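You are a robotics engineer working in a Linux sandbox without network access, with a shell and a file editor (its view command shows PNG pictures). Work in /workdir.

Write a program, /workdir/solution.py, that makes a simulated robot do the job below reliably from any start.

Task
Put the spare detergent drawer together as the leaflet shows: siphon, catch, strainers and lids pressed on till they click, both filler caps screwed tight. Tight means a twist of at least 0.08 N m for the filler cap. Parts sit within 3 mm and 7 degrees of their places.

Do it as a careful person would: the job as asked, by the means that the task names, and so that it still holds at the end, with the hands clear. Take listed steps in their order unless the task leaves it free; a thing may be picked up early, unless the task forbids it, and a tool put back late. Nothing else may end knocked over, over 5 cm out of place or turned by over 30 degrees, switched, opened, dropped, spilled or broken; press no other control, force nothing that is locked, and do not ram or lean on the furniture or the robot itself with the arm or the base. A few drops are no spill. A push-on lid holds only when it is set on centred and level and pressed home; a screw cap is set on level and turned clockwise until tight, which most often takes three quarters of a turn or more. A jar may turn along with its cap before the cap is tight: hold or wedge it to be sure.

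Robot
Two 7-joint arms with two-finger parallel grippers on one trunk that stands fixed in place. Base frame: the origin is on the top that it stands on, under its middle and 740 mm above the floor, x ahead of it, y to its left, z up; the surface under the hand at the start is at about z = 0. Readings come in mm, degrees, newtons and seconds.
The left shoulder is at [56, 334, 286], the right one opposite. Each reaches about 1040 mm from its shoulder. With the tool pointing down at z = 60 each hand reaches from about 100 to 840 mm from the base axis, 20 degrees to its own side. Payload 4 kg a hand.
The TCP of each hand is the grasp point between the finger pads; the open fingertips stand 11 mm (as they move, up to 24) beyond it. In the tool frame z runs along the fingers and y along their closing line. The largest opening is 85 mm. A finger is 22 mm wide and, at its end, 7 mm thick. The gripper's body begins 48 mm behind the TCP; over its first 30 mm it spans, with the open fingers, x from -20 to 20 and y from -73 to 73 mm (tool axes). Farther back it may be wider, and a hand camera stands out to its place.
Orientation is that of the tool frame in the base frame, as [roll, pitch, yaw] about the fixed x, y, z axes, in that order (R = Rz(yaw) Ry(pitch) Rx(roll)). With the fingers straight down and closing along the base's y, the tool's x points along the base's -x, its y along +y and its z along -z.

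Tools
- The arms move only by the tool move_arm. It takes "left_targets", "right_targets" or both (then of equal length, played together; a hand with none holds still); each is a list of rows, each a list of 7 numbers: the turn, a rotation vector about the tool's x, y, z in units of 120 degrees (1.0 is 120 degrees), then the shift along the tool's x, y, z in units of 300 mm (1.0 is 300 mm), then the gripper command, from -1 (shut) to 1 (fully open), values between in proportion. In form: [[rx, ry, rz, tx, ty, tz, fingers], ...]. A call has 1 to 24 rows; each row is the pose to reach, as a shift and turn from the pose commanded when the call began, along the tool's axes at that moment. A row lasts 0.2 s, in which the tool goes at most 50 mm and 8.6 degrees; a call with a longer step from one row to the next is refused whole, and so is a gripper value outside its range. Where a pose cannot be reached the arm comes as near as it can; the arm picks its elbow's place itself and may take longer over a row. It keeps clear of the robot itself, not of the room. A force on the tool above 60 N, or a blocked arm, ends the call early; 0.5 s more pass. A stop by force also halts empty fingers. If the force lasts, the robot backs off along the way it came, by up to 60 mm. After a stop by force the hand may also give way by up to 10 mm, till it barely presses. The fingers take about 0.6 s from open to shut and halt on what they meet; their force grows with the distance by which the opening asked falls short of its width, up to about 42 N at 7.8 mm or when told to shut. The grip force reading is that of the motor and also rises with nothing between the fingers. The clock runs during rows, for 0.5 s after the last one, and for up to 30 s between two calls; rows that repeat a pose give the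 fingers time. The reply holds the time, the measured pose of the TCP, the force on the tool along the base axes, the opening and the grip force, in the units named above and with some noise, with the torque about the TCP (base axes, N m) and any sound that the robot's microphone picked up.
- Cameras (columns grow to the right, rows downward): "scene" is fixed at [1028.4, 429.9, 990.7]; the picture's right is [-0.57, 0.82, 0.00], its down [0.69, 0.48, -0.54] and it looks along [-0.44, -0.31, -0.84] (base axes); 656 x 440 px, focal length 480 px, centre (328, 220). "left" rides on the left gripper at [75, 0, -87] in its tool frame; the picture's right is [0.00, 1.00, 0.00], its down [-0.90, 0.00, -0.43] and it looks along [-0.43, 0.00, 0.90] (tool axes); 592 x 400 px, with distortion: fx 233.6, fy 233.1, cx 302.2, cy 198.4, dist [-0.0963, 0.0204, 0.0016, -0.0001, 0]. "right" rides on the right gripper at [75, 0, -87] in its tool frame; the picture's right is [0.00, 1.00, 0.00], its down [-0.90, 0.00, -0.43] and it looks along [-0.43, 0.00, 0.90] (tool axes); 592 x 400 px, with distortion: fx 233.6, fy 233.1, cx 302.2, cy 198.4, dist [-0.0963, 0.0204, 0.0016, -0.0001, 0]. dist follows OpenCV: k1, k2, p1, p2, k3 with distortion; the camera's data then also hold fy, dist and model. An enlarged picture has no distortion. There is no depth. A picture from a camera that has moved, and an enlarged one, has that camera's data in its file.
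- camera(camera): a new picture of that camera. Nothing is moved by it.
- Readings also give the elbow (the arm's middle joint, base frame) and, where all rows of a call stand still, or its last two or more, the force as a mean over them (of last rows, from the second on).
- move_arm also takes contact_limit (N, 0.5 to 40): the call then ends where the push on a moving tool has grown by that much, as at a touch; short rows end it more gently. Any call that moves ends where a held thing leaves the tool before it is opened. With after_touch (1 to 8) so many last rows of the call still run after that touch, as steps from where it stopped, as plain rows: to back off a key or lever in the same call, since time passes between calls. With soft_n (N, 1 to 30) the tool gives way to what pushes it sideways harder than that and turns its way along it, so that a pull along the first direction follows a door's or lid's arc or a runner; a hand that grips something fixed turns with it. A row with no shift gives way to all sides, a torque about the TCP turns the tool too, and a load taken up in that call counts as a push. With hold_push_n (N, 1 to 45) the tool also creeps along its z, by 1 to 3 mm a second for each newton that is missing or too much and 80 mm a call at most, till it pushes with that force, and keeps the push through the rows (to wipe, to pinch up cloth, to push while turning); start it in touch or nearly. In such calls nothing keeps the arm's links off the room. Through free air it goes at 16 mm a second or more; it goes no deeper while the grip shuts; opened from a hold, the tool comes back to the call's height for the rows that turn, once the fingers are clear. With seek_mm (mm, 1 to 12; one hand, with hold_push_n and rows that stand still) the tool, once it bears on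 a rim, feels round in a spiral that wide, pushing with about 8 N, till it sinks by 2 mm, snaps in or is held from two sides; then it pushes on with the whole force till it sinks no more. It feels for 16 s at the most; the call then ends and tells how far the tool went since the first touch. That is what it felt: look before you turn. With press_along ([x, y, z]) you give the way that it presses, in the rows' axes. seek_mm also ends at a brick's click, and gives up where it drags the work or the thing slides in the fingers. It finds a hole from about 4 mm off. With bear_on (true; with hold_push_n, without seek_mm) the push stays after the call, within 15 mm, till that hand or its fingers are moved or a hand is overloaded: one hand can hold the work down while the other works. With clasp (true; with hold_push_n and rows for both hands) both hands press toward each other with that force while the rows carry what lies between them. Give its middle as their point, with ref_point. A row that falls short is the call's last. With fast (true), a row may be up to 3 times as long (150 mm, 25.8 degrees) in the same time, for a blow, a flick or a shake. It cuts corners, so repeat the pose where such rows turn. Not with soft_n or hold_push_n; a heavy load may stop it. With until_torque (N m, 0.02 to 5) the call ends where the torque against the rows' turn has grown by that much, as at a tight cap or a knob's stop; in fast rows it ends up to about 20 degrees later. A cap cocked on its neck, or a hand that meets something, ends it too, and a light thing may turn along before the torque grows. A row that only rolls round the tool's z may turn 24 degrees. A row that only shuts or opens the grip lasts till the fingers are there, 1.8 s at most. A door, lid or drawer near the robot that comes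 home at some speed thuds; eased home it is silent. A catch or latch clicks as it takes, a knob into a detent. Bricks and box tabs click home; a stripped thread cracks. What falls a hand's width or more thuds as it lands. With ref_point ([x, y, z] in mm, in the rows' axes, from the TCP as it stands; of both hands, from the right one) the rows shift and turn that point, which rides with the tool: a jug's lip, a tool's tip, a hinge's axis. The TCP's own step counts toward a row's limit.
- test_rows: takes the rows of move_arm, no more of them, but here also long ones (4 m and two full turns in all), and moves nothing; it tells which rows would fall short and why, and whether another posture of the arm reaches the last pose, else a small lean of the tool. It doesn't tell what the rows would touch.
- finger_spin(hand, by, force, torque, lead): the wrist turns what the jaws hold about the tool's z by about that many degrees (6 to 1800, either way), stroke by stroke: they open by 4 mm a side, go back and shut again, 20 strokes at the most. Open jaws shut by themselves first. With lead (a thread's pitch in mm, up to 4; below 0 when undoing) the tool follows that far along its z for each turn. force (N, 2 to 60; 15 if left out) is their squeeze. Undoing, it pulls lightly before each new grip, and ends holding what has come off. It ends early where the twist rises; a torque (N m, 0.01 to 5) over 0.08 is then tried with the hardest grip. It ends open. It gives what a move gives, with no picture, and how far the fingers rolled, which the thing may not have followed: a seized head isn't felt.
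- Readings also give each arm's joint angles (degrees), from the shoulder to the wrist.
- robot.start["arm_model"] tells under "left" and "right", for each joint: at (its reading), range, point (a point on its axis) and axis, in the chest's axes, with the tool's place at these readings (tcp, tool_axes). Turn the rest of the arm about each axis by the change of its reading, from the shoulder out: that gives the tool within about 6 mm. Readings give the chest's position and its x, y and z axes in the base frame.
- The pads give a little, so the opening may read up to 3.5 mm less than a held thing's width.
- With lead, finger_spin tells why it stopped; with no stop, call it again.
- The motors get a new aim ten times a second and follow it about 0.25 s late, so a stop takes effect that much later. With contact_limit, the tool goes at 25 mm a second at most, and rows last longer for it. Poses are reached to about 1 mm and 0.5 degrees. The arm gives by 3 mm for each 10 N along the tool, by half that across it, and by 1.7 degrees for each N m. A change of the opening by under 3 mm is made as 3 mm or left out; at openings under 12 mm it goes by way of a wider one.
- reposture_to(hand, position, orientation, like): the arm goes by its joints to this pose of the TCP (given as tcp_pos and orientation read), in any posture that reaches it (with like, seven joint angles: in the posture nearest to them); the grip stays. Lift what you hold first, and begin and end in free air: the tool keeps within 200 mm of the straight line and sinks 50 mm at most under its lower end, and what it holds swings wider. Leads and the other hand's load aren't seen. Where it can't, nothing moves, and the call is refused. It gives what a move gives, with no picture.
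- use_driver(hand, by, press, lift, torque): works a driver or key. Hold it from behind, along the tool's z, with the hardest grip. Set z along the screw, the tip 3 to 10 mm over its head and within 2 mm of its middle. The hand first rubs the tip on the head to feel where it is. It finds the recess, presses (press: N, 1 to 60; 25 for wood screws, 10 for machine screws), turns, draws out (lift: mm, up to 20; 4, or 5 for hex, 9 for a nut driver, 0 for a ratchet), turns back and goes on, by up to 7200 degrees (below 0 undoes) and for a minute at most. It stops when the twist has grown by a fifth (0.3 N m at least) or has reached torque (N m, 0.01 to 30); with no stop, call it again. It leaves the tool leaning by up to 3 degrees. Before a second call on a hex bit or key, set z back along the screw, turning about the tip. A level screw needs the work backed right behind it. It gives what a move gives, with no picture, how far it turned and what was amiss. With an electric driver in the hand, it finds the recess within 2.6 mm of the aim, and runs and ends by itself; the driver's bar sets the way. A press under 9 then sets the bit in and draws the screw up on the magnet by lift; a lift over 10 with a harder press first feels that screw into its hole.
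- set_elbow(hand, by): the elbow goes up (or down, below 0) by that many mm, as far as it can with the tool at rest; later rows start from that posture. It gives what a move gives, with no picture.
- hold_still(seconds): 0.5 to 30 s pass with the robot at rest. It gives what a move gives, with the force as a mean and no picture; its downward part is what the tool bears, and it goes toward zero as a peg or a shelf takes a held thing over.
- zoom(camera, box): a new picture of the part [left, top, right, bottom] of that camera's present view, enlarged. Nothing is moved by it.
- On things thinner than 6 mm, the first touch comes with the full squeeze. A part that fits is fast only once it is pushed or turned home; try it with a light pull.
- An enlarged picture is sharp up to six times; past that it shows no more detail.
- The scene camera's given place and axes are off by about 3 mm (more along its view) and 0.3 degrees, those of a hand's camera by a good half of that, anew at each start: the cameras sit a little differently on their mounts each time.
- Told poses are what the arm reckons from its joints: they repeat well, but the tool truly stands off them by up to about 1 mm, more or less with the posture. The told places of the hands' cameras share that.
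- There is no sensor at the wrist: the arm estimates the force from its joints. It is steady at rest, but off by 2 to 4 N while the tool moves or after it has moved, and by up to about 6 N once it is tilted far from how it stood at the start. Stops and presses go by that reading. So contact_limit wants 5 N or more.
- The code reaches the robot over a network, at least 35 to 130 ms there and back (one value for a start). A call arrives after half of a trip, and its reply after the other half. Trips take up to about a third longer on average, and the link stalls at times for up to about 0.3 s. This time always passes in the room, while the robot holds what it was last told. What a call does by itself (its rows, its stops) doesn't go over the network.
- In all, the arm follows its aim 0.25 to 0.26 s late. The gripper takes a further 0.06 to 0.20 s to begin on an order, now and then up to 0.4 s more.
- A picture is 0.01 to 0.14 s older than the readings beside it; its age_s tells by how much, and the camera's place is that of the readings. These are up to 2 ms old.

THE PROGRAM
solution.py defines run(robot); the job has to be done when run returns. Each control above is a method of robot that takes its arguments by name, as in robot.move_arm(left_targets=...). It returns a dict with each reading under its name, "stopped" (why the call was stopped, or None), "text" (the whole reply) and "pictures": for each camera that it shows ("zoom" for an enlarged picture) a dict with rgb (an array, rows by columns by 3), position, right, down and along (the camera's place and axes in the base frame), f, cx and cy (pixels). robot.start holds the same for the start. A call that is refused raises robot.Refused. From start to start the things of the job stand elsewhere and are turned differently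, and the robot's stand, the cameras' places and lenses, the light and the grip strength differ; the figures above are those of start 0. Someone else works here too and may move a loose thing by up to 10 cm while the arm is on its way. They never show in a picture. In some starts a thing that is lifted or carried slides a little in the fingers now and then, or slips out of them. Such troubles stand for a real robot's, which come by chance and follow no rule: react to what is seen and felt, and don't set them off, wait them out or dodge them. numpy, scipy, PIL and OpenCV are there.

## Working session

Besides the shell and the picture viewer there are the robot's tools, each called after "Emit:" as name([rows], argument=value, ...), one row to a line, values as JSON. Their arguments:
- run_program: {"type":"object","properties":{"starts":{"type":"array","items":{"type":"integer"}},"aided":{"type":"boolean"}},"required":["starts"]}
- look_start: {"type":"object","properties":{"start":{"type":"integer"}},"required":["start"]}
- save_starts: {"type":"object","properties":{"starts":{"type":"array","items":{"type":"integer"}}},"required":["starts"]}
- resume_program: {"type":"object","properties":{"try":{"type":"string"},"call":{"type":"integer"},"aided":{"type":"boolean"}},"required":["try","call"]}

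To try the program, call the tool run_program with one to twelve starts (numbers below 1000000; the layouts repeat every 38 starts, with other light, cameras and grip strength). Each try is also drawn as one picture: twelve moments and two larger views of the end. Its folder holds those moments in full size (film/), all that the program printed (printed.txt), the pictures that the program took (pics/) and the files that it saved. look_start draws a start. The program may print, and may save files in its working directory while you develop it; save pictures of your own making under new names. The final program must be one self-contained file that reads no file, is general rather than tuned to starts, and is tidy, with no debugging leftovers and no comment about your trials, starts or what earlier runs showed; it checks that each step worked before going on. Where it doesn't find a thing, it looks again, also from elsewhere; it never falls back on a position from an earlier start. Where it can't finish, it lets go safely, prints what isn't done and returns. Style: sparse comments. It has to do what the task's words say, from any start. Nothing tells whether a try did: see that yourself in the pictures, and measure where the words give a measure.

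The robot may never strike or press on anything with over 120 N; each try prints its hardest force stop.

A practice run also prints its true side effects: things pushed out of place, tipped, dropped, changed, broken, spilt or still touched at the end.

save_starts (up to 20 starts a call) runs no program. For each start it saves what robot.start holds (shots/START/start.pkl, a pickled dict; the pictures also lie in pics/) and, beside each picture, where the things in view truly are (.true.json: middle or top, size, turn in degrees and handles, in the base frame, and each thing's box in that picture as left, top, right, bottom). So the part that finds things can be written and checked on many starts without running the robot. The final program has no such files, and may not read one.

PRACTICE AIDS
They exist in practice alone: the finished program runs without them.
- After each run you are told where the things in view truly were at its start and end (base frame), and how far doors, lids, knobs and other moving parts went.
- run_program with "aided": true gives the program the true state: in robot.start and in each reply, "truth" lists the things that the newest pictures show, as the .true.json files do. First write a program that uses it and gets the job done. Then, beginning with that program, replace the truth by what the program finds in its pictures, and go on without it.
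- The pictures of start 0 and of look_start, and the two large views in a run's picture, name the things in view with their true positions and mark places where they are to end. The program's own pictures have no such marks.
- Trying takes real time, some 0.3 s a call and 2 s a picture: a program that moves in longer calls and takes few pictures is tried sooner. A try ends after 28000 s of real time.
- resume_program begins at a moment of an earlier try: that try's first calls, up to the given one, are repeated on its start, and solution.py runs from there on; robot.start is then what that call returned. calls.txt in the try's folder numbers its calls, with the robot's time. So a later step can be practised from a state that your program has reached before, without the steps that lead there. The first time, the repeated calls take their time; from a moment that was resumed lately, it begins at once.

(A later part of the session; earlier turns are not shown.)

```bash
cd /workdir && cat runs/015_start22/log.txt | cut -c1-170 | sed 's/  */ /g'
```

```text
 0.0 fit1 calibrate s=0.86 n=168 d=[-0.1 0. 0.2] r=[-0. -0. 0.1]
 0.0 [82. 78.7 76.3] [-0. 0. 0.2]
 0.0 fit2 calibrate s=0.89 n=168 d=[0.4 -0.5 -1.3] r=[-0. 0. -0.]
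 0.0 [113.6 111.1 111.1] [ 0.5 0.1 -1.3]
 0.0 #6 take powder flap cost 3 left
 11.5 fit3 take powder flap s=0.76 n=222 d=[-1.2 -1.6 0. ] r=[0.1 -0.1 0.1]
 17.8 fit4 check_load powder flap s=0.73 n=188 d=[0.9 0.5 -0. ] r=[0.9 -0.5 -0.1]
 17.8 fit5 check_load powder flap s=0.74 n=188 d=[1.1 0.6 0.2] r=[0.4 0.1 -0.1]
 17.8 #16 insert powder flap
 17.8 #16 make_way right
 26.1 fit6 check_load powder flap s=0.67 n=188 d=[0.3 1.3 -0. ] r=[0.3 0.3 -0.1]
 26.1 fit7 check_load powder flap s=0.68 n=188 d=[0.3 1.3 -0.8] r=[0.7 0.3 -0.2]
 26.1 fit8 check_tray tray s=0.71 n=1367 d=[-1.7 -0.6 -0.4] r=[0. -0. 0.]
 28.0 fit9 check_load powder flap s=0.71 n=188 d=[0.3 1.2 -0. ] r=[0.4 0.4 -0.1]
 28.0 fit10 check_load powder flap s=0.72 n=188 d=[0.3 1.2 -0.1] r=[0.4 0.4 -0.1]
 28.0 fit11 check_tray tray s=0.69 n=1214 d=[0.1 -0.1 -0.3] r=[-0. 0. -0.]
 31.4 #27 cont=6 off [-0.1 0.3 38.3] F [-0.6 -1. 0.3] M [0.22, -0.17, 0.19] o 12.0
 34.0 #28 cont=8 off [0.3 0.4 1.2] F [-0.5 -0.1 6. ] M [0.33, 0.14, 0.28] o 12.0
 37.3 fit12 check_tray tray s=0.72 n=1403 d=[-0.4 -0.6 -0.3] r=[-0. 0. 0.1]
 37.3 fit13 insert powder flap s=0.72 n=178 d=[-0. 0.1 -0.6] r=[-0.4 0.1 0.3]
 37.3 #33 take release catch cost 11 left
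 47.1 fit14 take release catch s=0.93 n=101 d=[-1.2 -1.3 -0.2] r=[0. -0.1 0.3]
 53.8 fit15 check_load release catch s=0.77 n=100 d=[0.8 -0.1 -0.9] r=[-0. -0.4 0.2]
 53.8 fit16 check_load release catch s=0.75 n=100 d=[-1. -0.1 -5.9] r=[-0.2 4.2 -0.3]
 53.8 #43 insert release catch
 61.8 fit17 check_load release catch s=0.75 n=100 d=[1. -0.3 0.7] r=[-0.2 -0.5 -0.1]
 61.8 fit18 check_load release catch s=0.76 n=99 d=[1.3 -0.3 0.7] r=[-0.2 -0.7 -0.3]
 61.8 fit19 check_tray tray s=0.67 n=818 d=[0.2 -0.6 -0.1] r=[0. 0. -0.]
 63.6 fit20 check_load release catch s=0.73 n=99 d=[1. -0.3 0.7] r=[-0.2 -0.5 -0. ]
 63.6 fit21 check_load release catch s=0.74 n=99 d=[1.3 -0.3 0.7] r=[-0.2 -0.8 -0.1]
 63.6 fit22 check_tray tray s=0.62 n=839 d=[0.2 0.4 -0.4] r=[0.1 0. 0. ]
 67.0 #54 cont=6 off [ 0.2 -0.1 16.5] F [-0.2 -0.6 1.8] M [0.11, 0.02, 0.18] o 26.0
 69.5 #56 cont=6 off [-0.4 0.5 16.2] F [-0.2 -0.2 0.6] M [0.04, -0.09, 0.03] o 26.0
 72.0 #58 cont=6 off [ 0.4 -1.2 16.4] F [ 0.5 -0.8 1.6] M [0.13, 0.03, 0.07] o 26.0
 74.7 #60 cont=6 off [-0.6 1.7 11.5] F [ 0.9 -0.3 1.7] M [0.1, 0.08, 0.12] o 26.0
 76.1 #61 cont=8 off [-0.1 2.1 1.6] F [0. 0.9 6.9] M [0.12, 0.02, 0.29] o 26.0
 78.4 #62 hold=15 off [0.4 2.5 1.7] F [-2.1 1.6 16. ] M [0.08, -0.07, 0.2] o 26.0
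 80.6 #63 hold=25 off [0.4 2.4 1.6] F [-4.1 3. 25. ] M [0.15, -0.14, 0.23] o 26.0
 82.8 #64 hold=35 off [0.2 2.5 1.3] F [-7.3 5.3 36.7] M [0.21, -0.2, 0.18] o 26.0
 85.0 #65 move_arm {'heard': 'snap'}
 85.0 #65 hold=45 off [-0.1 2.8 0.2] F [-8.8 7.6 45.9] M [0.32, -0.46, 0.27] o 26.0
 86.7 #66 hold=1 off [-0.2 2.5 0.2] F [ 0.4 -0.8 0.6] M [-0.11, -0.43, 0.21] o 26.0
 88.9 fit23 check_tray tray s=0.65 n=706 d=[-0.6 0.2 -0.2] r=[0. 0. -0.4]
 88.9 fit24 insert release catch s=0.96 n=70 d=[0.2 -0.1 0.4] r=[-0.1 0.5 0.5]
 88.9 #71 take siphon cap cost 15 left
 88.9 #71 make_way right
 101.4 fit25 take siphon cap s=0.75 n=225 d=[-2.2 -1.1 -0.3] r=[0. 0.1 0.2]
 107.6 fit26 check_load siphon cap s=0.64 n=169 d=[-0.4 -0.5 -0.1] r=[-0.1 -0.1 0.3]
 107.6 fit27 check_load siphon cap s=0.62 n=176 d=[-0.6 -0.4 -0.9] r=[-0.2 -0.2 0.5]
 107.6 #81 hand_over siphon cap
 112.3 fit28 check_load siphon cap s=0.64 n=176 d=[-0.2 -0.3 -0. ] r=[0.2 -0.1 0.7]
 112.3 fit29 check_load siphon cap s=0.66 n=170 d=[-0.4 -0.3 -0.4] r=[0.2 -0.2 0.8]
 122.3 fit30 hand_over siphon cap s=0.76 n=193 d=[0.2 0.4 0.8] r=[-0.1 0.2 -0.2]
 123.5 fit31 hand_over siphon cap s=0.75 n=195 d=[0.4 -0.2 0.2] r=[-0. 0. 0.]
 128.7 fit32 check_load siphon cap s=0.61 n=199 d=[0.2 0.2 -0.2] r=[-0. -0.2 -0.1]
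 128.7 fit33 check_load siphon cap s=0.62 n=199 d=[0.6 0.2 -0.1] r=[0. -0. -0.1]
 128.7 #94 insert siphon cap
 138.2 fit34 check_load siphon cap s=0.63 n=199 d=[0.2 -0.2 -0.2] r=[0.2 0.1 0. ]
 138.2 fit35 check_load siphon cap s=0.64 n=199 d=[-0. -0.2 -0.5] r=[0.2 -0. 0.1]
 138.2 fit36 check_tray tray s=0.71 n=1134 d=[1.2 1. -0.2] r=[0. 0. -0.2]
 140.0 fit37 check_load siphon cap s=0.63 n=199 d=[0.2 -0.2 -0.2] r=[0.2 0.1 -0. ]
 140.0 fit38 check_load siphon cap s=0.64 n=199 d=[-0.1 -0.2 -0.7] r=[0.2 -0. -0. ]
 140.0 fit39 check_tray tray s=0.68 n=904 d=[-0.2 0. 0.2] r=[0. -0. 0.]
 143.5 #106 cont=6 off [ 0.2 -0.1 31.2] F [0.4 1.4 1.6] M [-0.18, 0.1, -0.16] o 22.1
 146.0 #107 cont=8 off [0.1 0.6 4.6] F [-0.4 0.7 4.1] M [-0.13, -0.2, -0.01] o 22.1
 148.2 #108 hold=15 off [-0.1 0.7 4.4] F [-0.9 -0.5 15.7] M [-0.2, -0.03, -0.02] o 22.1
 150.4 #109 move_arm {'heard': 'snap'}
 150.4 #109 hold=25 off [0.1 0.6 3.2] F [-2.4 -3.1 25.3] M [-0.34, 0.1, -0.04] o 22.1
 152.1 #110 hold=1 off [-0.2 -0.1 3.4] F [ 0.8 -0.1 0.6] M [-0.07, -0.17, 0.05] o 22.1
 155.1 fit40 check_tray tray s=0.68 n=1157 d=[-0.8 0.8 -0.2] r=[0. 0. 0.1]
 155.1 fit41 insert siphon cap s=0.71 n=187 d=[0.2 -0.1 4.1] r=[0.1 -0.1 0. ]
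 155.1 #115 take detergent tank cost 4 right
 155.1 #115 make_way left
 163.1 fit42 take detergent tank s=0.90 n=484 d=[0.3 -0.2 -0.3] r=[-0. -0.1 -0.6]
 170.8 fit43 check_load detergent tank s=0.77 n=339 d=[-0.2 -0.2 0. ] r=[0.1 -0.1 -0. ]
 170.8 fit44 check_load detergent tank s=0.76 n=327 d=[0.8 -0.5 -2.7] r=[1.2 -2.4 0.6]
 170.8 #125 insert detergent tank
 172.9 fit45 check_load detergent tank s=0.79 n=339 d=[-0.2 -0.1 0. ] r=[0.1 -0. -0.1]
 172.9 fit46 check_load detergent tank s=0.79 n=339 d=[-0.2 -0.1 0.1] r=[0.1 0. -0.1]
 172.9 fit47 check_tray tray s=0.73 n=423 d=[0.2 -0.4 -0.2] r=[0. -0. -0.2]
 174.7 fit48 check_load detergent tank s=0.80 n=339 d=[-0.2 -0.2 0. ] r=[0.1 -0.1 -0.1]
 174.7 fit49 check_load detergent tank s=0.80 n=339 d=[-0.2 -0.2 0.2] r=[0.1 0. -0. ]
 174.7 fit50 check_tray tray s=0.70 n=363 d=[-0. -0.2 -0.3] r=[0. -0. -0.1]
 178.1 #135 cont=6 off [-0.1 -0.1 38.1] F [1.3 1. 1.5] M [-0.08, 0.21, -0.09] o 50.0
 180.7 #136 cont=8 off [-0.6 0.6 0.8] F [-0.1 -1. 4.2] M [0.0, -0.15, 0.04] o 50.0
 183.0 fit51 check_tray tray s=0.63 n=775 d=[0.1 0.5 -0.3] r=[0. -0. 0.1]
 183.0 fit52 insert detergent tank s=0.92 n=480 d=[0.7 0.4 0.8] r=[-0.1 -0.2 0. ]
 183.0 #141 take softener tank cost 4 right
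 188.2 fit53 take softener tank s=0.83 n=437 d=[-0.8 0.3 0.1] r=[0. -0.1 0.1]
 195.8 fit54 check_load softener tank s=0.71 n=333 d=[-0.1 0.5 0. ] r=[-0.3 -0.1 -0.1]
 195.8 fit55 check_load softener tank s=0.70 n=333 d=[-0. 0.3 0. ] r=[-0.9 -0.2 -0.1]
 195.8 #150 insert softener tank
 199.2 fit56 check_load softener tank s=0.74 n=333 d=[0. 0.5 -0. ] r=[-0.3 -0.1 -0.1]
 199.2 fit57 check_load softener tank s=0.73 n=333 d=[-0. 0.4 -0.2] r=[-0.7 -0.2 -0.1]
 199.2 fit58 check_tray tray s=0.71 n=317 d=[0.3 -0.1 0. ] r=[-0. -0. 0.1]
 200.9 fit59 check_load softener tank s=0.75 n=333 d=[-0. 0.5 -0. ] r=[-0.3 -0.1 -0.1]
 200.9 fit60 check_load softener tank s=0.74 n=333 d=[-0. 0.4 -0.2] r=[-0.6 -0.1 -0.1]
 200.9 fit61 check_tray tray s=0.64 n=291 d=[0.3 -0.3 0.2] r=[-0. 0. 0.1]
 204.3 #160 cont=6 off [ 0.1 -0.3 37.9] F [0.8 0.9 0.1] M [-0.16, 0.07, 0.06] o 50.0
 207.2 #161 cont=8 off [-0.1 0.3 0.8] F [1.5 1. 4.2] M [-0.31, 0.07, 0.0] o 50.0
 210.1 fit62 check_tray tray s=0.63 n=574 d=[-0.4 0.6 -0.2] r=[-0. -0. -0.1]
 210.1 fit63 insert softener tank s=0.74 n=389 d=[0.4 0.1 1.2] r=[0. 0.2 -0.1]
 210.1 #166 take strainer of the detergent tank cost 14 right
 222.6 fit64 take strainer of th s=0.45 n=199 d=[-2.1 0.3 0.2] r=[-0. -0. 0.]
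 222.6 TROUBLE the strainer of the detergent tank is not where it was
 222.6 Traceback (most recent call last):
 File "solution.py", line 1509, in run
 for p in job.parts: job.bring(p)
 ~~~~~~~~~^^^
 File "solution.py", line 1397, in bring
 self.take(part, leg)
 ~~~~~~~~~^^^^^^^^^^^
 File "solution.py", line 1492, in g
 log(f'#{_CALLS[0]}',name,*[x.name for x in a if hasattr(x,'name')],*[f'cost {x.cost:.0f} {x.take.hand.name}' for x in a if isinstance(x,Leg)]); return f(self,*a,**k)
 ~^^^^^^^^^^^^^
 File "solution.py", line 1304, in take
 raise Trouble(f'the {part.name} is not where it was')
<run_path>.Trouble: the strainer of the detergent tank is not where it was
```

```bash
cd /workdir && r=runs/015_start22; python3 mont.py v/a.png 2 1 $r/fit014.jpg $r/fit015.jpg $r/fit020.jpg $r/fit024.jpg $r/fit064.jpg $r/fit037.jpg
```

```text
(no output)
```

View /workdir/v/a.png

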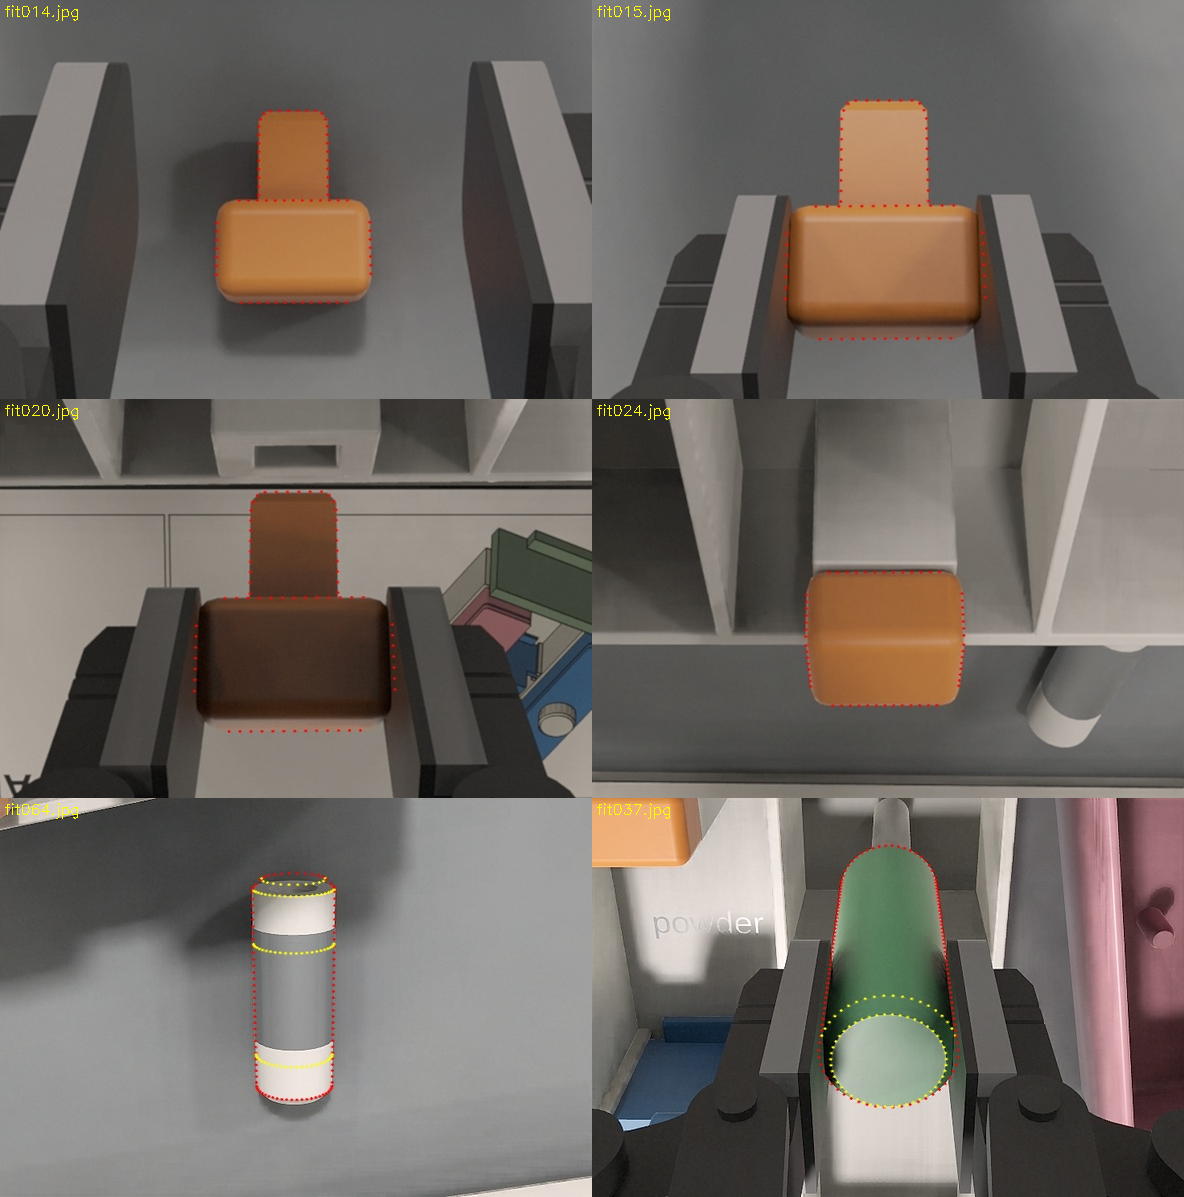

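```bash
cd /workdir && export OPENBLAS_NUM_THREADS=1 && python3 - <<'E'
s=open('src/b_parts.py').read()
s=s.replace("solids = [block(170, 200, (0, 3)),","solids = [block(170, 200, (0, 3.8)),")
s=s.replace("(-56.25, 0, 3))","(-56.25, 0, 3.8))").replace("(56.25, -26.25, 3))","(56.25, -26.25, 3.8))")
s=s.replace("tray, seat, 42, (0.7, 0.7))","tray, seat, 41.2, (0.7, 0.7))")
s=s.replace("(0, -10, 3), 42,","(0, -10, 3.8), 41.2,").replace("(56.25, 72.25, 3), 35,","(56.25, 72.25, 6.2), 31.8,")
s=s.replace("self.base = self.local = self.gripped = None","self.base = self.local = self.gripped = self.sure = None")
open('src/b_parts.py','w').write(s)
s=open('src/h_job.py').read()
s=s.replace("""        found = self.measure(part, views, np.c_[spread((1.2, 0.3, 0.25), (0.5, 1.2, 0.5), axes)], start)
""","""        firm = spread((1.2, 0.3, 0.15), (0.5, 1.2, 0.5), axes @ np.c_[np.cross(Y, part.sure), Y, part.sure])
        found = self.measure(part, views, firm, start)
""")
s=s.replace("""    def close_on(self, hand, part, width):
""","""    def close_on(self, hand, part, width, sure=Z):
        \"\"\"Grip a part whose place is known best along the tool's direction sure.\"\"\"
""")
s=s.replace("hand.load, part.gripped = part, part.local","hand.load, part.gripped, part.sure = part, part.local, unit(sure * (1, 0, 1))")
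s=s.replace("""        self.close_on(hand, part, width)
""","""        self.close_on(hand, part, width, hand.T[2, :3])
""")
s=s.replace("""        found = self.measure(part, [hand.look(self.around(part, 15))], spread((4, 4, 0.5), (0.3, 0.3, 4)))
""","""        views = [hand.look(self.around(part, 15))]
        found = self.measure(part, views, spread((4, 4, 0.2), (0.3, 0.3, 4)))
        if part.kind.turns > 2 and abs(part.T[2, 2]) < 0.5:
            flipped = self.measure(part, views, spread((4, 4, 0.2), (0.3, 0.3, 4)), twisted(part.T, np.r_[0, 0, 0, 0, 0, np.pi], part.middle))
            if flipped.score > found.score:
                return part.put(flipped.T)
""")
open('src/h_job.py','w').write(s)
s=open('dev/spy.py').read()
s=s.replace("skip=('kind',","skip=('seat','entry','play','kind',")
s=s.replace("vars(o).update({k:dec(v) for k,v in d.items()})","vars(o).update({k:dec(v) for k,v in d.items() if k not in('seat','entry','play')})")
open('dev/spy.py','w').write(s)
E
cat > dev/e5.py <<'E'
def run(robot):
    job=restore(robot,STATE)
    try:
        for p in job.parts: job.bring(p)
    except Exception: log(traceback.format_exc()[-500:])
E
cat > lg <<'E'
#!/bin/bash
# compact log
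cat runs/$1*/log.txt | sed 's/  */ /g; s/-0\. /0 /g; s/-0\.\]/0]/g; s/\. / /g; s/\.\]/]/g; s/check_//; s/ of th / /' | cut -c1-${2:-170}
E
chmod +x lg; python3 dev/build.py dev/truth.py dev/spy.py runs/015_start22/state0166.pkl dev/e5.py
```

```text
(no output)
```

Emit:
resume_program(try="015_start22", call=166)

```text
start 22: the program ran to its end; ended at 271 s after 44 calls; force stops 0; side effects: none; picture: runs/016_start22/film.png
truly, at the start (base frame, mm): detergent drawer tray middle [325.0, 0.0, 23.0], turned -90.0 degrees; powder flap middle [567.0, 311.0, 32.0], turned -133.0 degrees; drawer front middle [430.0, -283.0, 37.0], turned 69.0 degrees; detergent tank middle [340.0, 144.0, 30.0], turned -93.0 degrees; softener tank middle [370.0, -137.0, 30.0], turned 100.0 degrees; siphon cap middle [240.0, -363.0, 11.0], turned 154.0 degrees; release catch middle [266.0, 350.0, 9.0], turned 96.0 degrees; strainer middle [481.0, 51.0, 9.0], turned 169.0 degrees; detergent tank lid middle [252.0, 229.0, 11.0], turned 92.0 degrees; filler cap middle [407.0, 264.0, 8.0], turned 31.0 degrees; strainer middle [495.0, -122.0, 9.0], turned -53.0 degrees; softener tank lid middle [202.0, -255.0, 11.0], turned -75.0 degrees; filler cap middle [226.0, -451.0, 8.0], turned -166.0 degrees; catch block middle [428.0, 330.0, 9.0], turned -90.0 degrees; leaflet middle [636.0, -38.0, 133.0], turned -91.0 degrees; dish brush middle [648.0, 530.0, 20.0], turned -82.0 degrees
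truly, at the end (base frame, mm): detergent drawer tray middle [324.0, 1.0, 23.0], turned -90.0 degrees; powder flap middle [322.0, 0.0, 36.0], turned -90.0 degrees; drawer front middle [430.0, -283.0, 37.0], turned 69.0 degrees; detergent tank middle [333.0, 56.0, 34.0], turned -90.0 degrees; softener tank middle [306.0, -56.0, 34.0], turned 90.0 degrees; siphon cap middle [404.0, -56.0, 36.0], turned 179.0 degrees; release catch middle [421.0, 0.0, 45.0], turned 90.0 degrees; strainer middle [333.0, 56.0, 32.0], turned 90.0 degrees; detergent tank lid middle [252.0, 229.0, 11.0], turned 92.0 degrees; filler cap middle [407.0, 264.0, 8.0], turned 31.0 degrees; strainer middle [495.0, -122.0, 9.0], turned -53.0 degrees; softener tank lid middle [202.0, -255.0, 11.0], turned -75.0 degrees; leaflet middle [636.0, -38.0, 133.0], turned -91.0 degrees; catch block middle [428.0, 330.0, 9.0], turned -90.0 degrees
```

```bash
cd /workdir && ./lg 016
```

```text
 0.0 #166 take strainer of the detergent tank cost 14 right
 223.0 fit1 take strainer s=0.44 n=199 d=[-2.1 0.2 0 ] r=[0 0 0.1]
 223.0 fit2 take strainer s=0.63 n=221 d=[-0.2 -0.2 0.1] r=[0 0.1 0 ]
 223.0 #169 take strainer of the detergent tank cost 14 right
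 226.4 fit3 take strainer s=0.62 n=225 d=[0.1 0.1 0 ] r=[0 0.1 0 ]
 226.4 fit4 take strainer s=0.41 n=203 d=[-1.8 0.4 0 ] r=[0 0 0]
 232.7 fit5 load strainer s=0.57 n=210 d=[0.3 -0.3 0 ] r=[0 0.2 -0.5]
 232.7 fit6 load strainer s=0.57 n=210 d=[0 -0.2 0.4] r=[0.1 0.4 -0.6]
 232.7 #178 hand_over strainer of the detergent tank
 236.6 fit7 load strainer s=0.55 n=210 d=[0.4 0.1 0.3] r=[0.1 0.1 -0.4]
 236.6 fit8 load strainer s=0.55 n=210 d=[0 -0.1 0.5] r=[0 0.2 -0.6]
 242.8 fit9 hand_over strainer s=0.51 n=207 d=[-0.1 0.3 -0.3] r=[0.2 -0.2 0.2]
 244.2 fit10 hand_over strainer s=0.52 n=216 d=[-0.3 -0.5 0.1] r=[-0.2 0 0.2]
 249.6 fit11 load strainer s=0.42 n=218 d=[-0.6 0.2 0.8] r=[0.2 -0.2 0.1]
 249.6 fit12 load strainer s=0.42 n=218 d=[-0.3 0.5 0.8] r=[0.2 -0.1 0 ]
 249.6 #191 insert strainer of the detergent tank
 258.1 fit13 load strainer s=0.52 n=218 d=[0.2 1 0.1] r=[-0.3 -0.1 0 ]
 258.1 fit14 load strainer s=0.53 n=218 d=[0.2 0.5 1 ] r=[0.1 -0.1 0 ]
 258.1 fit15 tray tray s=0.62 n=668 d=[-1.1 -0.8 -0.4] r=[0 0 0.2]
 259.7 fit16 load strainer s=0.50 n=218 d=[0.2 1 0 ] r=[-0.3 -0.1 0 ]
 259.7 fit17 load strainer s=0.50 n=218 d=[0.2 0.5 1 ] r=[0.1 -0.1 0 ]
 259.7 fit18 tray tray s=0.59 n=672 d=[0 0 -0.4] r=[0 0 0]
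 263.3 #203 cont=6 off [-0.2 0.2 9.3] F [ 0.4 -0.5 0.6] M [0.15, 0.02, 0.06] o 18.1
 264.5 #204 cont=8 off [0.5 0.8 2.9] F [-0.4 0.6 6.6] M [0.1, 0.03, 0.09] o 18.1
 266.7 #205 move_arm {'heard': 'snap'}
 266.7 #205 hold=15 off [0.5 1.1 1.7] F [-1.8 2.6 14.2] M [0.09, 0.1, 0.12] o 18.1
 268.4 #206 hold=1 off [0.3 0.8 1.8] F [0.2 0.5 2.5] M [0.01, 0.07, 0.12] o 18.1
 270.6 fit19 tray tray s=0.51 n=679 d=[0.1 0.1 -0.3] r=[0 0 0]
 270.6 fit20 tray tray s=0.50 n=677 d=[0.1 0.1 -0.4] r=[0 0 0]
 270.6 TROUBLE the tray is not where it was
 270.6 urn f(self,*a,**k)
 ~^^^^^^^^^^^^^
 File "solution.py", line 1395, in insert
 self.tray(hand, part.home[:3, 3] + part.entry * Z)
 ~~~~~~~~~~~~~~~^^^^^^^^^^^^^^^^^^^^^^^^^^^^^^^^^^^^^^^^^
 File "solution.py", line 1280, in tray
 raise Trouble('the tray is not where it was')
<run_path>.Trouble: the tray is not where it was
```

```bash
cd /workdir && r=runs/016_start22; python3 mont.py v/a.png 2 1 $r/fit005.jpg $r/fit010.jpg $r/fit011.jpg $r/fit016.jpg; python3 mont.py v/b.png 1 1 $r/fit018.jpg $r/fit019.jpg
```

```text
(no output)
```

View /workdir/v/a.png

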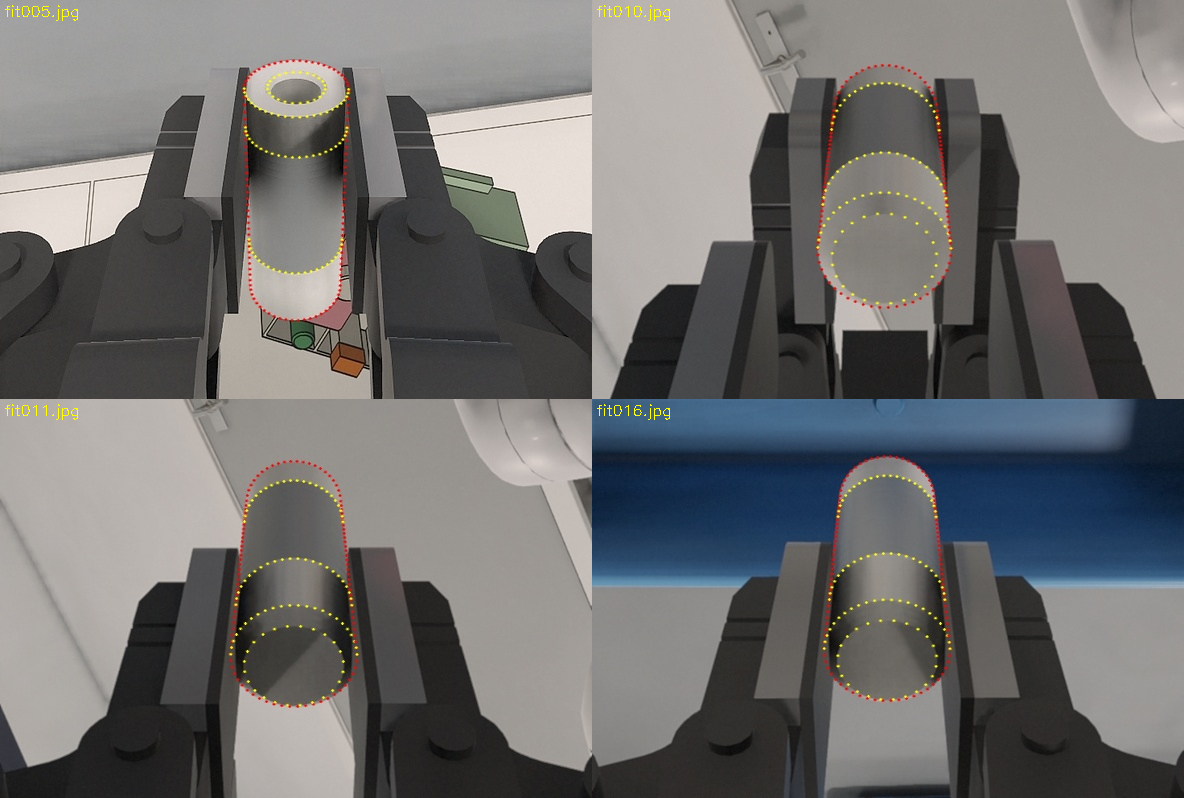

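View /workdir/v/b.png

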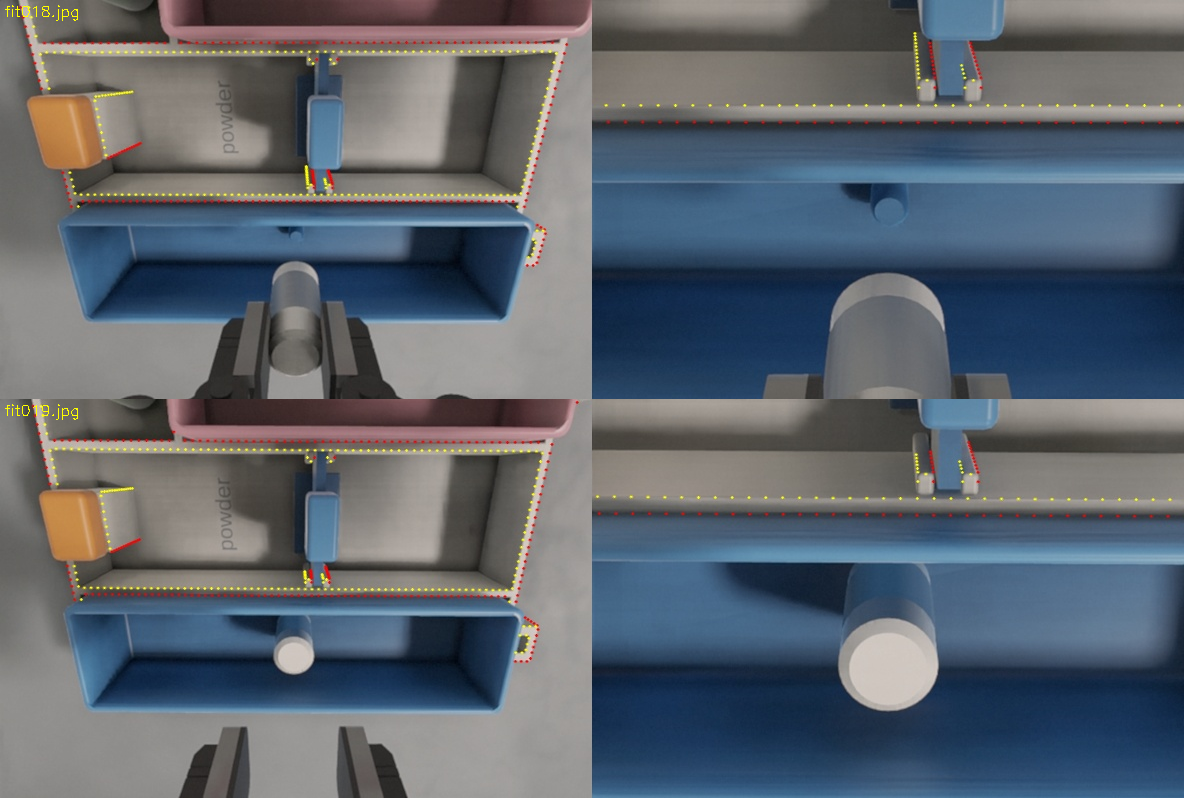

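```bash
cd /workdir && export OPENBLAS_NUM_THREADS=1 && python3 - <<'E'
s=open('src/b_parts.py').read()
s=s.replace("[(circle(diameter / 2 + 1, 0), -Z)]","[(circle(diameter / 2 - 0.7, 0), -Z)]")
s=s.replace("strainer, tank, (0, 0, 3), 13.5, (1.1, 1.1)","strainer, tank, (0, 0, 4.4), 12.1, (1.0, 1.0)")
open('src/b_parts.py','w').write(s)
s=open('src/h_job.py').read()
a=s.index("    def check_tray(");b=s.index("    # ---- handling")
s=s[:a]+'''    def check_seat(self, hand, part):
        """Measure what the part goes on, and move the whole drawer along with it."""
        parent, mouth = part.parent, part.home[:3, 3] + part.entry * Z
        views = [hand.look(mouth + CORNERS * (size, size, 10)) for size in (100, 45)]
        self.tray.put(levelled(self.tray.T))
        best = Fit(parent.T)
        for shift, swing in ((1.5, 0.7), (8, 5)):
            found = self.measure(parent, views, spread((shift, shift, 0.5), (0.15, 0.15, swing)))
            best = found if found.score > best.score + 0.05 else best
            if best.score > 0.6:
                break
        if best.score < 0.4:
            raise Trouble(f'the {parent.name} is not where it was')
        self.tray.put(best.T @ inverse(parent.T) @ self.tray.T)

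'''+s[b:]
s=s.replace("self.check_tray(hand, part.home[:3, 3] + part.entry * Z)","self.check_seat(hand, part)")
s=s.replace("""        part.put(found.T, part.parent)
        part.fast""","""        part.put(part.home, part.parent)
        part.fast""")
s=s.replace("if found.score < 0.4:\n            raise Trouble(f'the {part.name} does not sit","if found.score < 0.3:\n            raise Trouble(f'the {part.name} does not sit")
open('src/h_job.py','w').write(s)
E
cat > dev/e6.py <<'E'
def run(robot):
    job=restore(robot,STATE); L,R=job.hands
    r=job.robot.hold_still(seconds=.5); L.read(r); R.read(r)
    for h in job.hands: h.aim=h.T; h.load=None; h.set_fingers(h.opening)
    for p in job.parts[:6]: p.put(p.home,p.parent); p.fast=True
    try:
        for p in job.parts: job.bring(p)
    except Exception: log(traceback.format_exc()[-500:])
E
python3 dev/build.py dev/truth.py dev/spy.py runs/016_start22/state0191.pkl dev/e6.py; tail -3 runs/016_start22/calls.txt; head -2 runs/016_start22/calls.txt
```

```text
208 270.6 s move_arm
209 270.7 s zoom
210 270.9 s zoom
1 0.5 s zoom
2 0.7 s zoom
```

Emit:
resume_program(try="016_start22", call=210)

```text
start 22: the program ran to its end; ended at 377 s after 77 calls; force stops 0; side effects: none; picture: runs/017_start22/film.png
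truly, at the start (base frame, mm): detergent drawer tray middle [325.0, 0.0, 23.0], turned -90.0 degrees; powder flap middle [567.0, 311.0, 32.0], turned -133.0 degrees; drawer front middle [430.0, -283.0, 37.0], turned 69.0 degrees; detergent tank middle [340.0, 144.0, 30.0], turned -93.0 degrees; softener tank middle [370.0, -137.0, 30.0], turned 100.0 degrees; siphon cap middle [240.0, -363.0, 11.0], turned 154.0 degrees; release catch middle [266.0, 350.0, 9.0], turned 96.0 degrees; strainer middle [481.0, 51.0, 9.0], turned 169.0 degrees; detergent tank lid middle [252.0, 229.0, 11.0], turned 92.0 degrees; filler cap middle [407.0, 264.0, 8.0], turned 31.0 degrees; strainer middle [495.0, -122.0, 9.0], turned -53.0 degrees; softener tank lid middle [202.0, -255.0, 11.0], turned -75.0 degrees; filler cap middle [226.0, -451.0, 8.0], turned -166.0 degrees; catch block middle [428.0, 330.0, 9.0], turned -90.0 degrees; leaflet middle [636.0, -38.0, 133.0], turned -91.0 degrees; dish brush middle [648.0, 530.0, 20.0], turned -82.0 degrees
truly, at the end (base frame, mm): detergent drawer tray middle [324.0, 1.0, 23.0], turned -90.0 degrees; powder flap middle [322.0, 0.0, 36.0], turned -90.0 degrees; drawer front middle [430.0, -283.0, 37.0], turned 69.0 degrees; detergent tank middle [332.0, 58.0, 34.0], turned -90.0 degrees; softener tank middle [306.0, -56.0, 34.0], turned 90.0 degrees; release catch middle [421.0, 1.0, 45.0], turned 90.0 degrees; strainer middle [332.0, 58.0, 32.0], turned 90.0 degrees; detergent tank lid middle [332.0, 58.0, 69.0], turned 90.0 degrees; filler cap middle [407.0, 264.0, 8.0], turned 31.0 degrees; strainer middle [306.0, -56.0, 32.0], turned -90.0 degrees; softener tank lid middle [202.0, -255.0, 11.0], turned -75.0 degrees; filler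 cap middle [226.0, -451.0, 8.0], turned -166.0 degrees; leaflet middle [636.0, -38.0, 133.0], turned -91.0 degrees; catch block middle [428.0, 330.0, 9.0], turned -90.0 degrees
```

```bash
cd /workdir && ./lg 017 400
```

```text
 272.3 #192 take strainer of the softener tank cost 14 right
 283.3 fit1 take strainer s=0.42 n=221 d=[0.3 -1.8 0 ] r=[0 0 -0.1]
 283.3 fit2 take strainer s=0.67 n=203 d=[-0.9 -0.2 0.1] r=[0 0 -0.1]
 283.3 #197 take strainer of the softener tank cost 15 right
 283.3 #197 make_way left
 292.5 fit3 take strainer s=0.66 n=204 d=[0.5 0.2 0.1] r=[0 0 0]
 292.5 fit4 take strainer s=0.42 n=218 d=[1.7 -1.3 0 ] r=[0 0 0]
 298.9 fit5 load strainer s=0.53 n=209 d=[0.3 -0.8 0.1] r=[0.2 0.1 0.2]
 298.9 fit6 load strainer s=0.54 n=209 d=[0.1 -0.5 0.5] r=[0.3 0.3 0.2]
 298.9 #208 hand_over strainer of the softener tank
 304.4 fit7 load strainer s=0.60 n=209 d=[-0.5 -0.5 -0.5] r=[0.2 -0.1 0.1]
 304.4 fit8 load strainer s=0.61 n=209 d=[-0.5 -0.5 0.1] r=[0.5 -0.2 0.1]
 312.2 fit9 hand_over strainer s=0.62 n=201 d=[-0.5 0.2 1.1] r=[-0.3 0 0.1]
 314.2 fit10 hand_over strainer s=0.60 n=204 d=[0 -0.2 -0.4] r=[-0.1 0.1 0 ]
 319.9 fit11 load strainer s=0.47 n=218 d=[0.2 -0.1 0 ] r=[0 0 0]
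 319.9 fit12 load strainer s=0.47 n=218 d=[0.2 0 0.1] r=[0 0 0]
 319.9 #220 insert strainer of the softener tank
 319.9 #220 make_way right
 328.1 fit13 load strainer s=0.52 n=218 d=[0.2 0 0 ] r=[0 0 0]
 328.1 fit14 load strainer s=0.52 n=218 d=[0.2 0.1 0.2] r=[-0.1 0 0 ]
 328.1 fit15 seat softener tank s=0.74 n=320 d=[-0.7 -0.7 -0.2] r=[0 0 0.2]
 329.6 fit16 load strainer s=0.53 n=218 d=[0.2 0 0 ] r=[0 0 0]
 329.6 fit17 load strainer s=0.53 n=218 d=[0.2 0.1 0.3] r=[-0.1 0 0 ]
 329.6 fit18 seat softener tank s=0.64 n=246 d=[0.2 -0.3 0 ] r=[0 0 0]
 333.2 #231 cont=6 off [-0.2 0 7.8] F [ 0.7 -0.7 0.7] M [0.32, 0.2, 0.12] o 18.1
 334.7 #232 cont=8 off [0.4 0.5 1.5] F [ 1.4 -1.3 2 ] M [0.3, 0.33, 0.12] o 18.1
 336.9 #233 move_arm {'heard': 'snap'}
 336.9 #233 hold=15 off [0.3 0.7 0.2] F [-1.3 1.7 15.3] M [0.54, 0.32, 0.11] o 18.1
 338.6 #234 hold=1 off [0 0.5 0.4] F [ 0.8 -2.2 0.6] M [0.4, 0.18, 0.09] o 18.1
 341.6 fit19 seat softener tank s=0.82 n=291 d=[0.1 -0.6 -0.3] r=[0.1 0 0 ]
 341.6 fit20 insert strainer s=0.61 n=185 d=[0 0.9 1.4] r=[0.3 0 0 ]
 341.6 #239 take detergent lid cost 7 right
 341.6 #239 make_way left
 351.6 fit21 take detergent lid s=0.57 n=851 d=[0.5 -0.6 0 ] r=[0 -0.1 0.3]
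 358.7 fit22 load detergent lid s=0.57 n=674 d=[0.2 -1.3 0 ] r=[-0.9 -0.2 0.1]
 358.7 fit23 load detergent lid s=0.62 n=672 d=[0 -0.5 1.6] r=[0 0.1 -0.1]
 358.7 #249 insert detergent lid
 361.5 fit24 load detergent lid s=0.52 n=674 d=[0.1 -1.3 0 ] r=[-1 0 0]
 361.5 fit25 load detergent lid s=0.58 n=672 d=[0.1 -0.5 1.6] r=[0 0.1 -0.1]
 361.5 fit26 seat detergent tank s=0.86 n=167 d=[1.1 0.7 0.2] r=[0 0 -0.2]
 363.2 fit27 load detergent lid s=0.51 n=674 d=[0.1 -1.2 0 ] r=[-1 0 0]
 363.2 fit28 load detergent lid s=0.58 n=673 d=[0 -0.5 1.6] r=[-0.1 0.1 -0.1]
 363.2 fit29 seat detergent tank s=0.70 n=153 d=[-0.2 1.1 -0.1] r=[0 0 0.1]
 366.7 #259 cont=6 off [-0.5 0.2 4.8] F [0.8 0 0.8] M [-0.14, 0.12, -0.04] o 23.9
 370.1 #261 cont=6 off [ 0.9 -0.2 1.4] F [0.2 0.5 2.6] M [-0.04, -0.03, -0.05] o 23.9
 371.0 #262 cont=8 off [ 0.8 -0.2 0.4] F [-0.7 -1.4 3.1] M [0.16, -0.16, -0.15] o 23.9
 373.2 #263 move_arm {'heard': 'snap'}
 373.2 #263 hold=15 off [ 0.7 0.2 -1.1] F [-3 -4.1 15.1] M [-0.03, -0.18, -0.17] o 23.9
 374.8 #264 hold=1 off [ 0.7 -0.3 -1 ] F [ 1.1 -0.6 0.5] M [0.01, -0.03, -0.16] o 23.9
 376.9 fit30 seat detergent tank s=0.00 n=0 d=[0 0 0] r=[0 0 0]
 376.9 fit31 seat detergent tank s=0.00 n=0 d=[0 0 0] r=[0 0 0]
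 376.9 TROUBLE the detergent tank is not where it was
 376.9 for x in a if isinstance(x,Leg)]); return f(self,*a,**k)
 ~^^^^^^^^^^^^^
 File "solution.py", line 1402, in insert
 self.seat(hand, part)
 ~~~~~~~~~~~~~~~^^^^^^^^^^^^
 File "solution.py", line 1286, in seat
 raise Trouble(f'the {parent.name} is not where it was')
<run_path>.Trouble: the detergent tank is not where it was
```

```bash
cd /workdir && r=runs/017_start22; python3 mont.py v/a.png 2 1 $r/fit021.jpg $r/fit022.jpg $r/fit027.jpg $r/fit028.jpg; python3 mont.py v/b.png 1 1 $r/fit029.jpg $r/fit030.jpg
```

```text
(no output)
```

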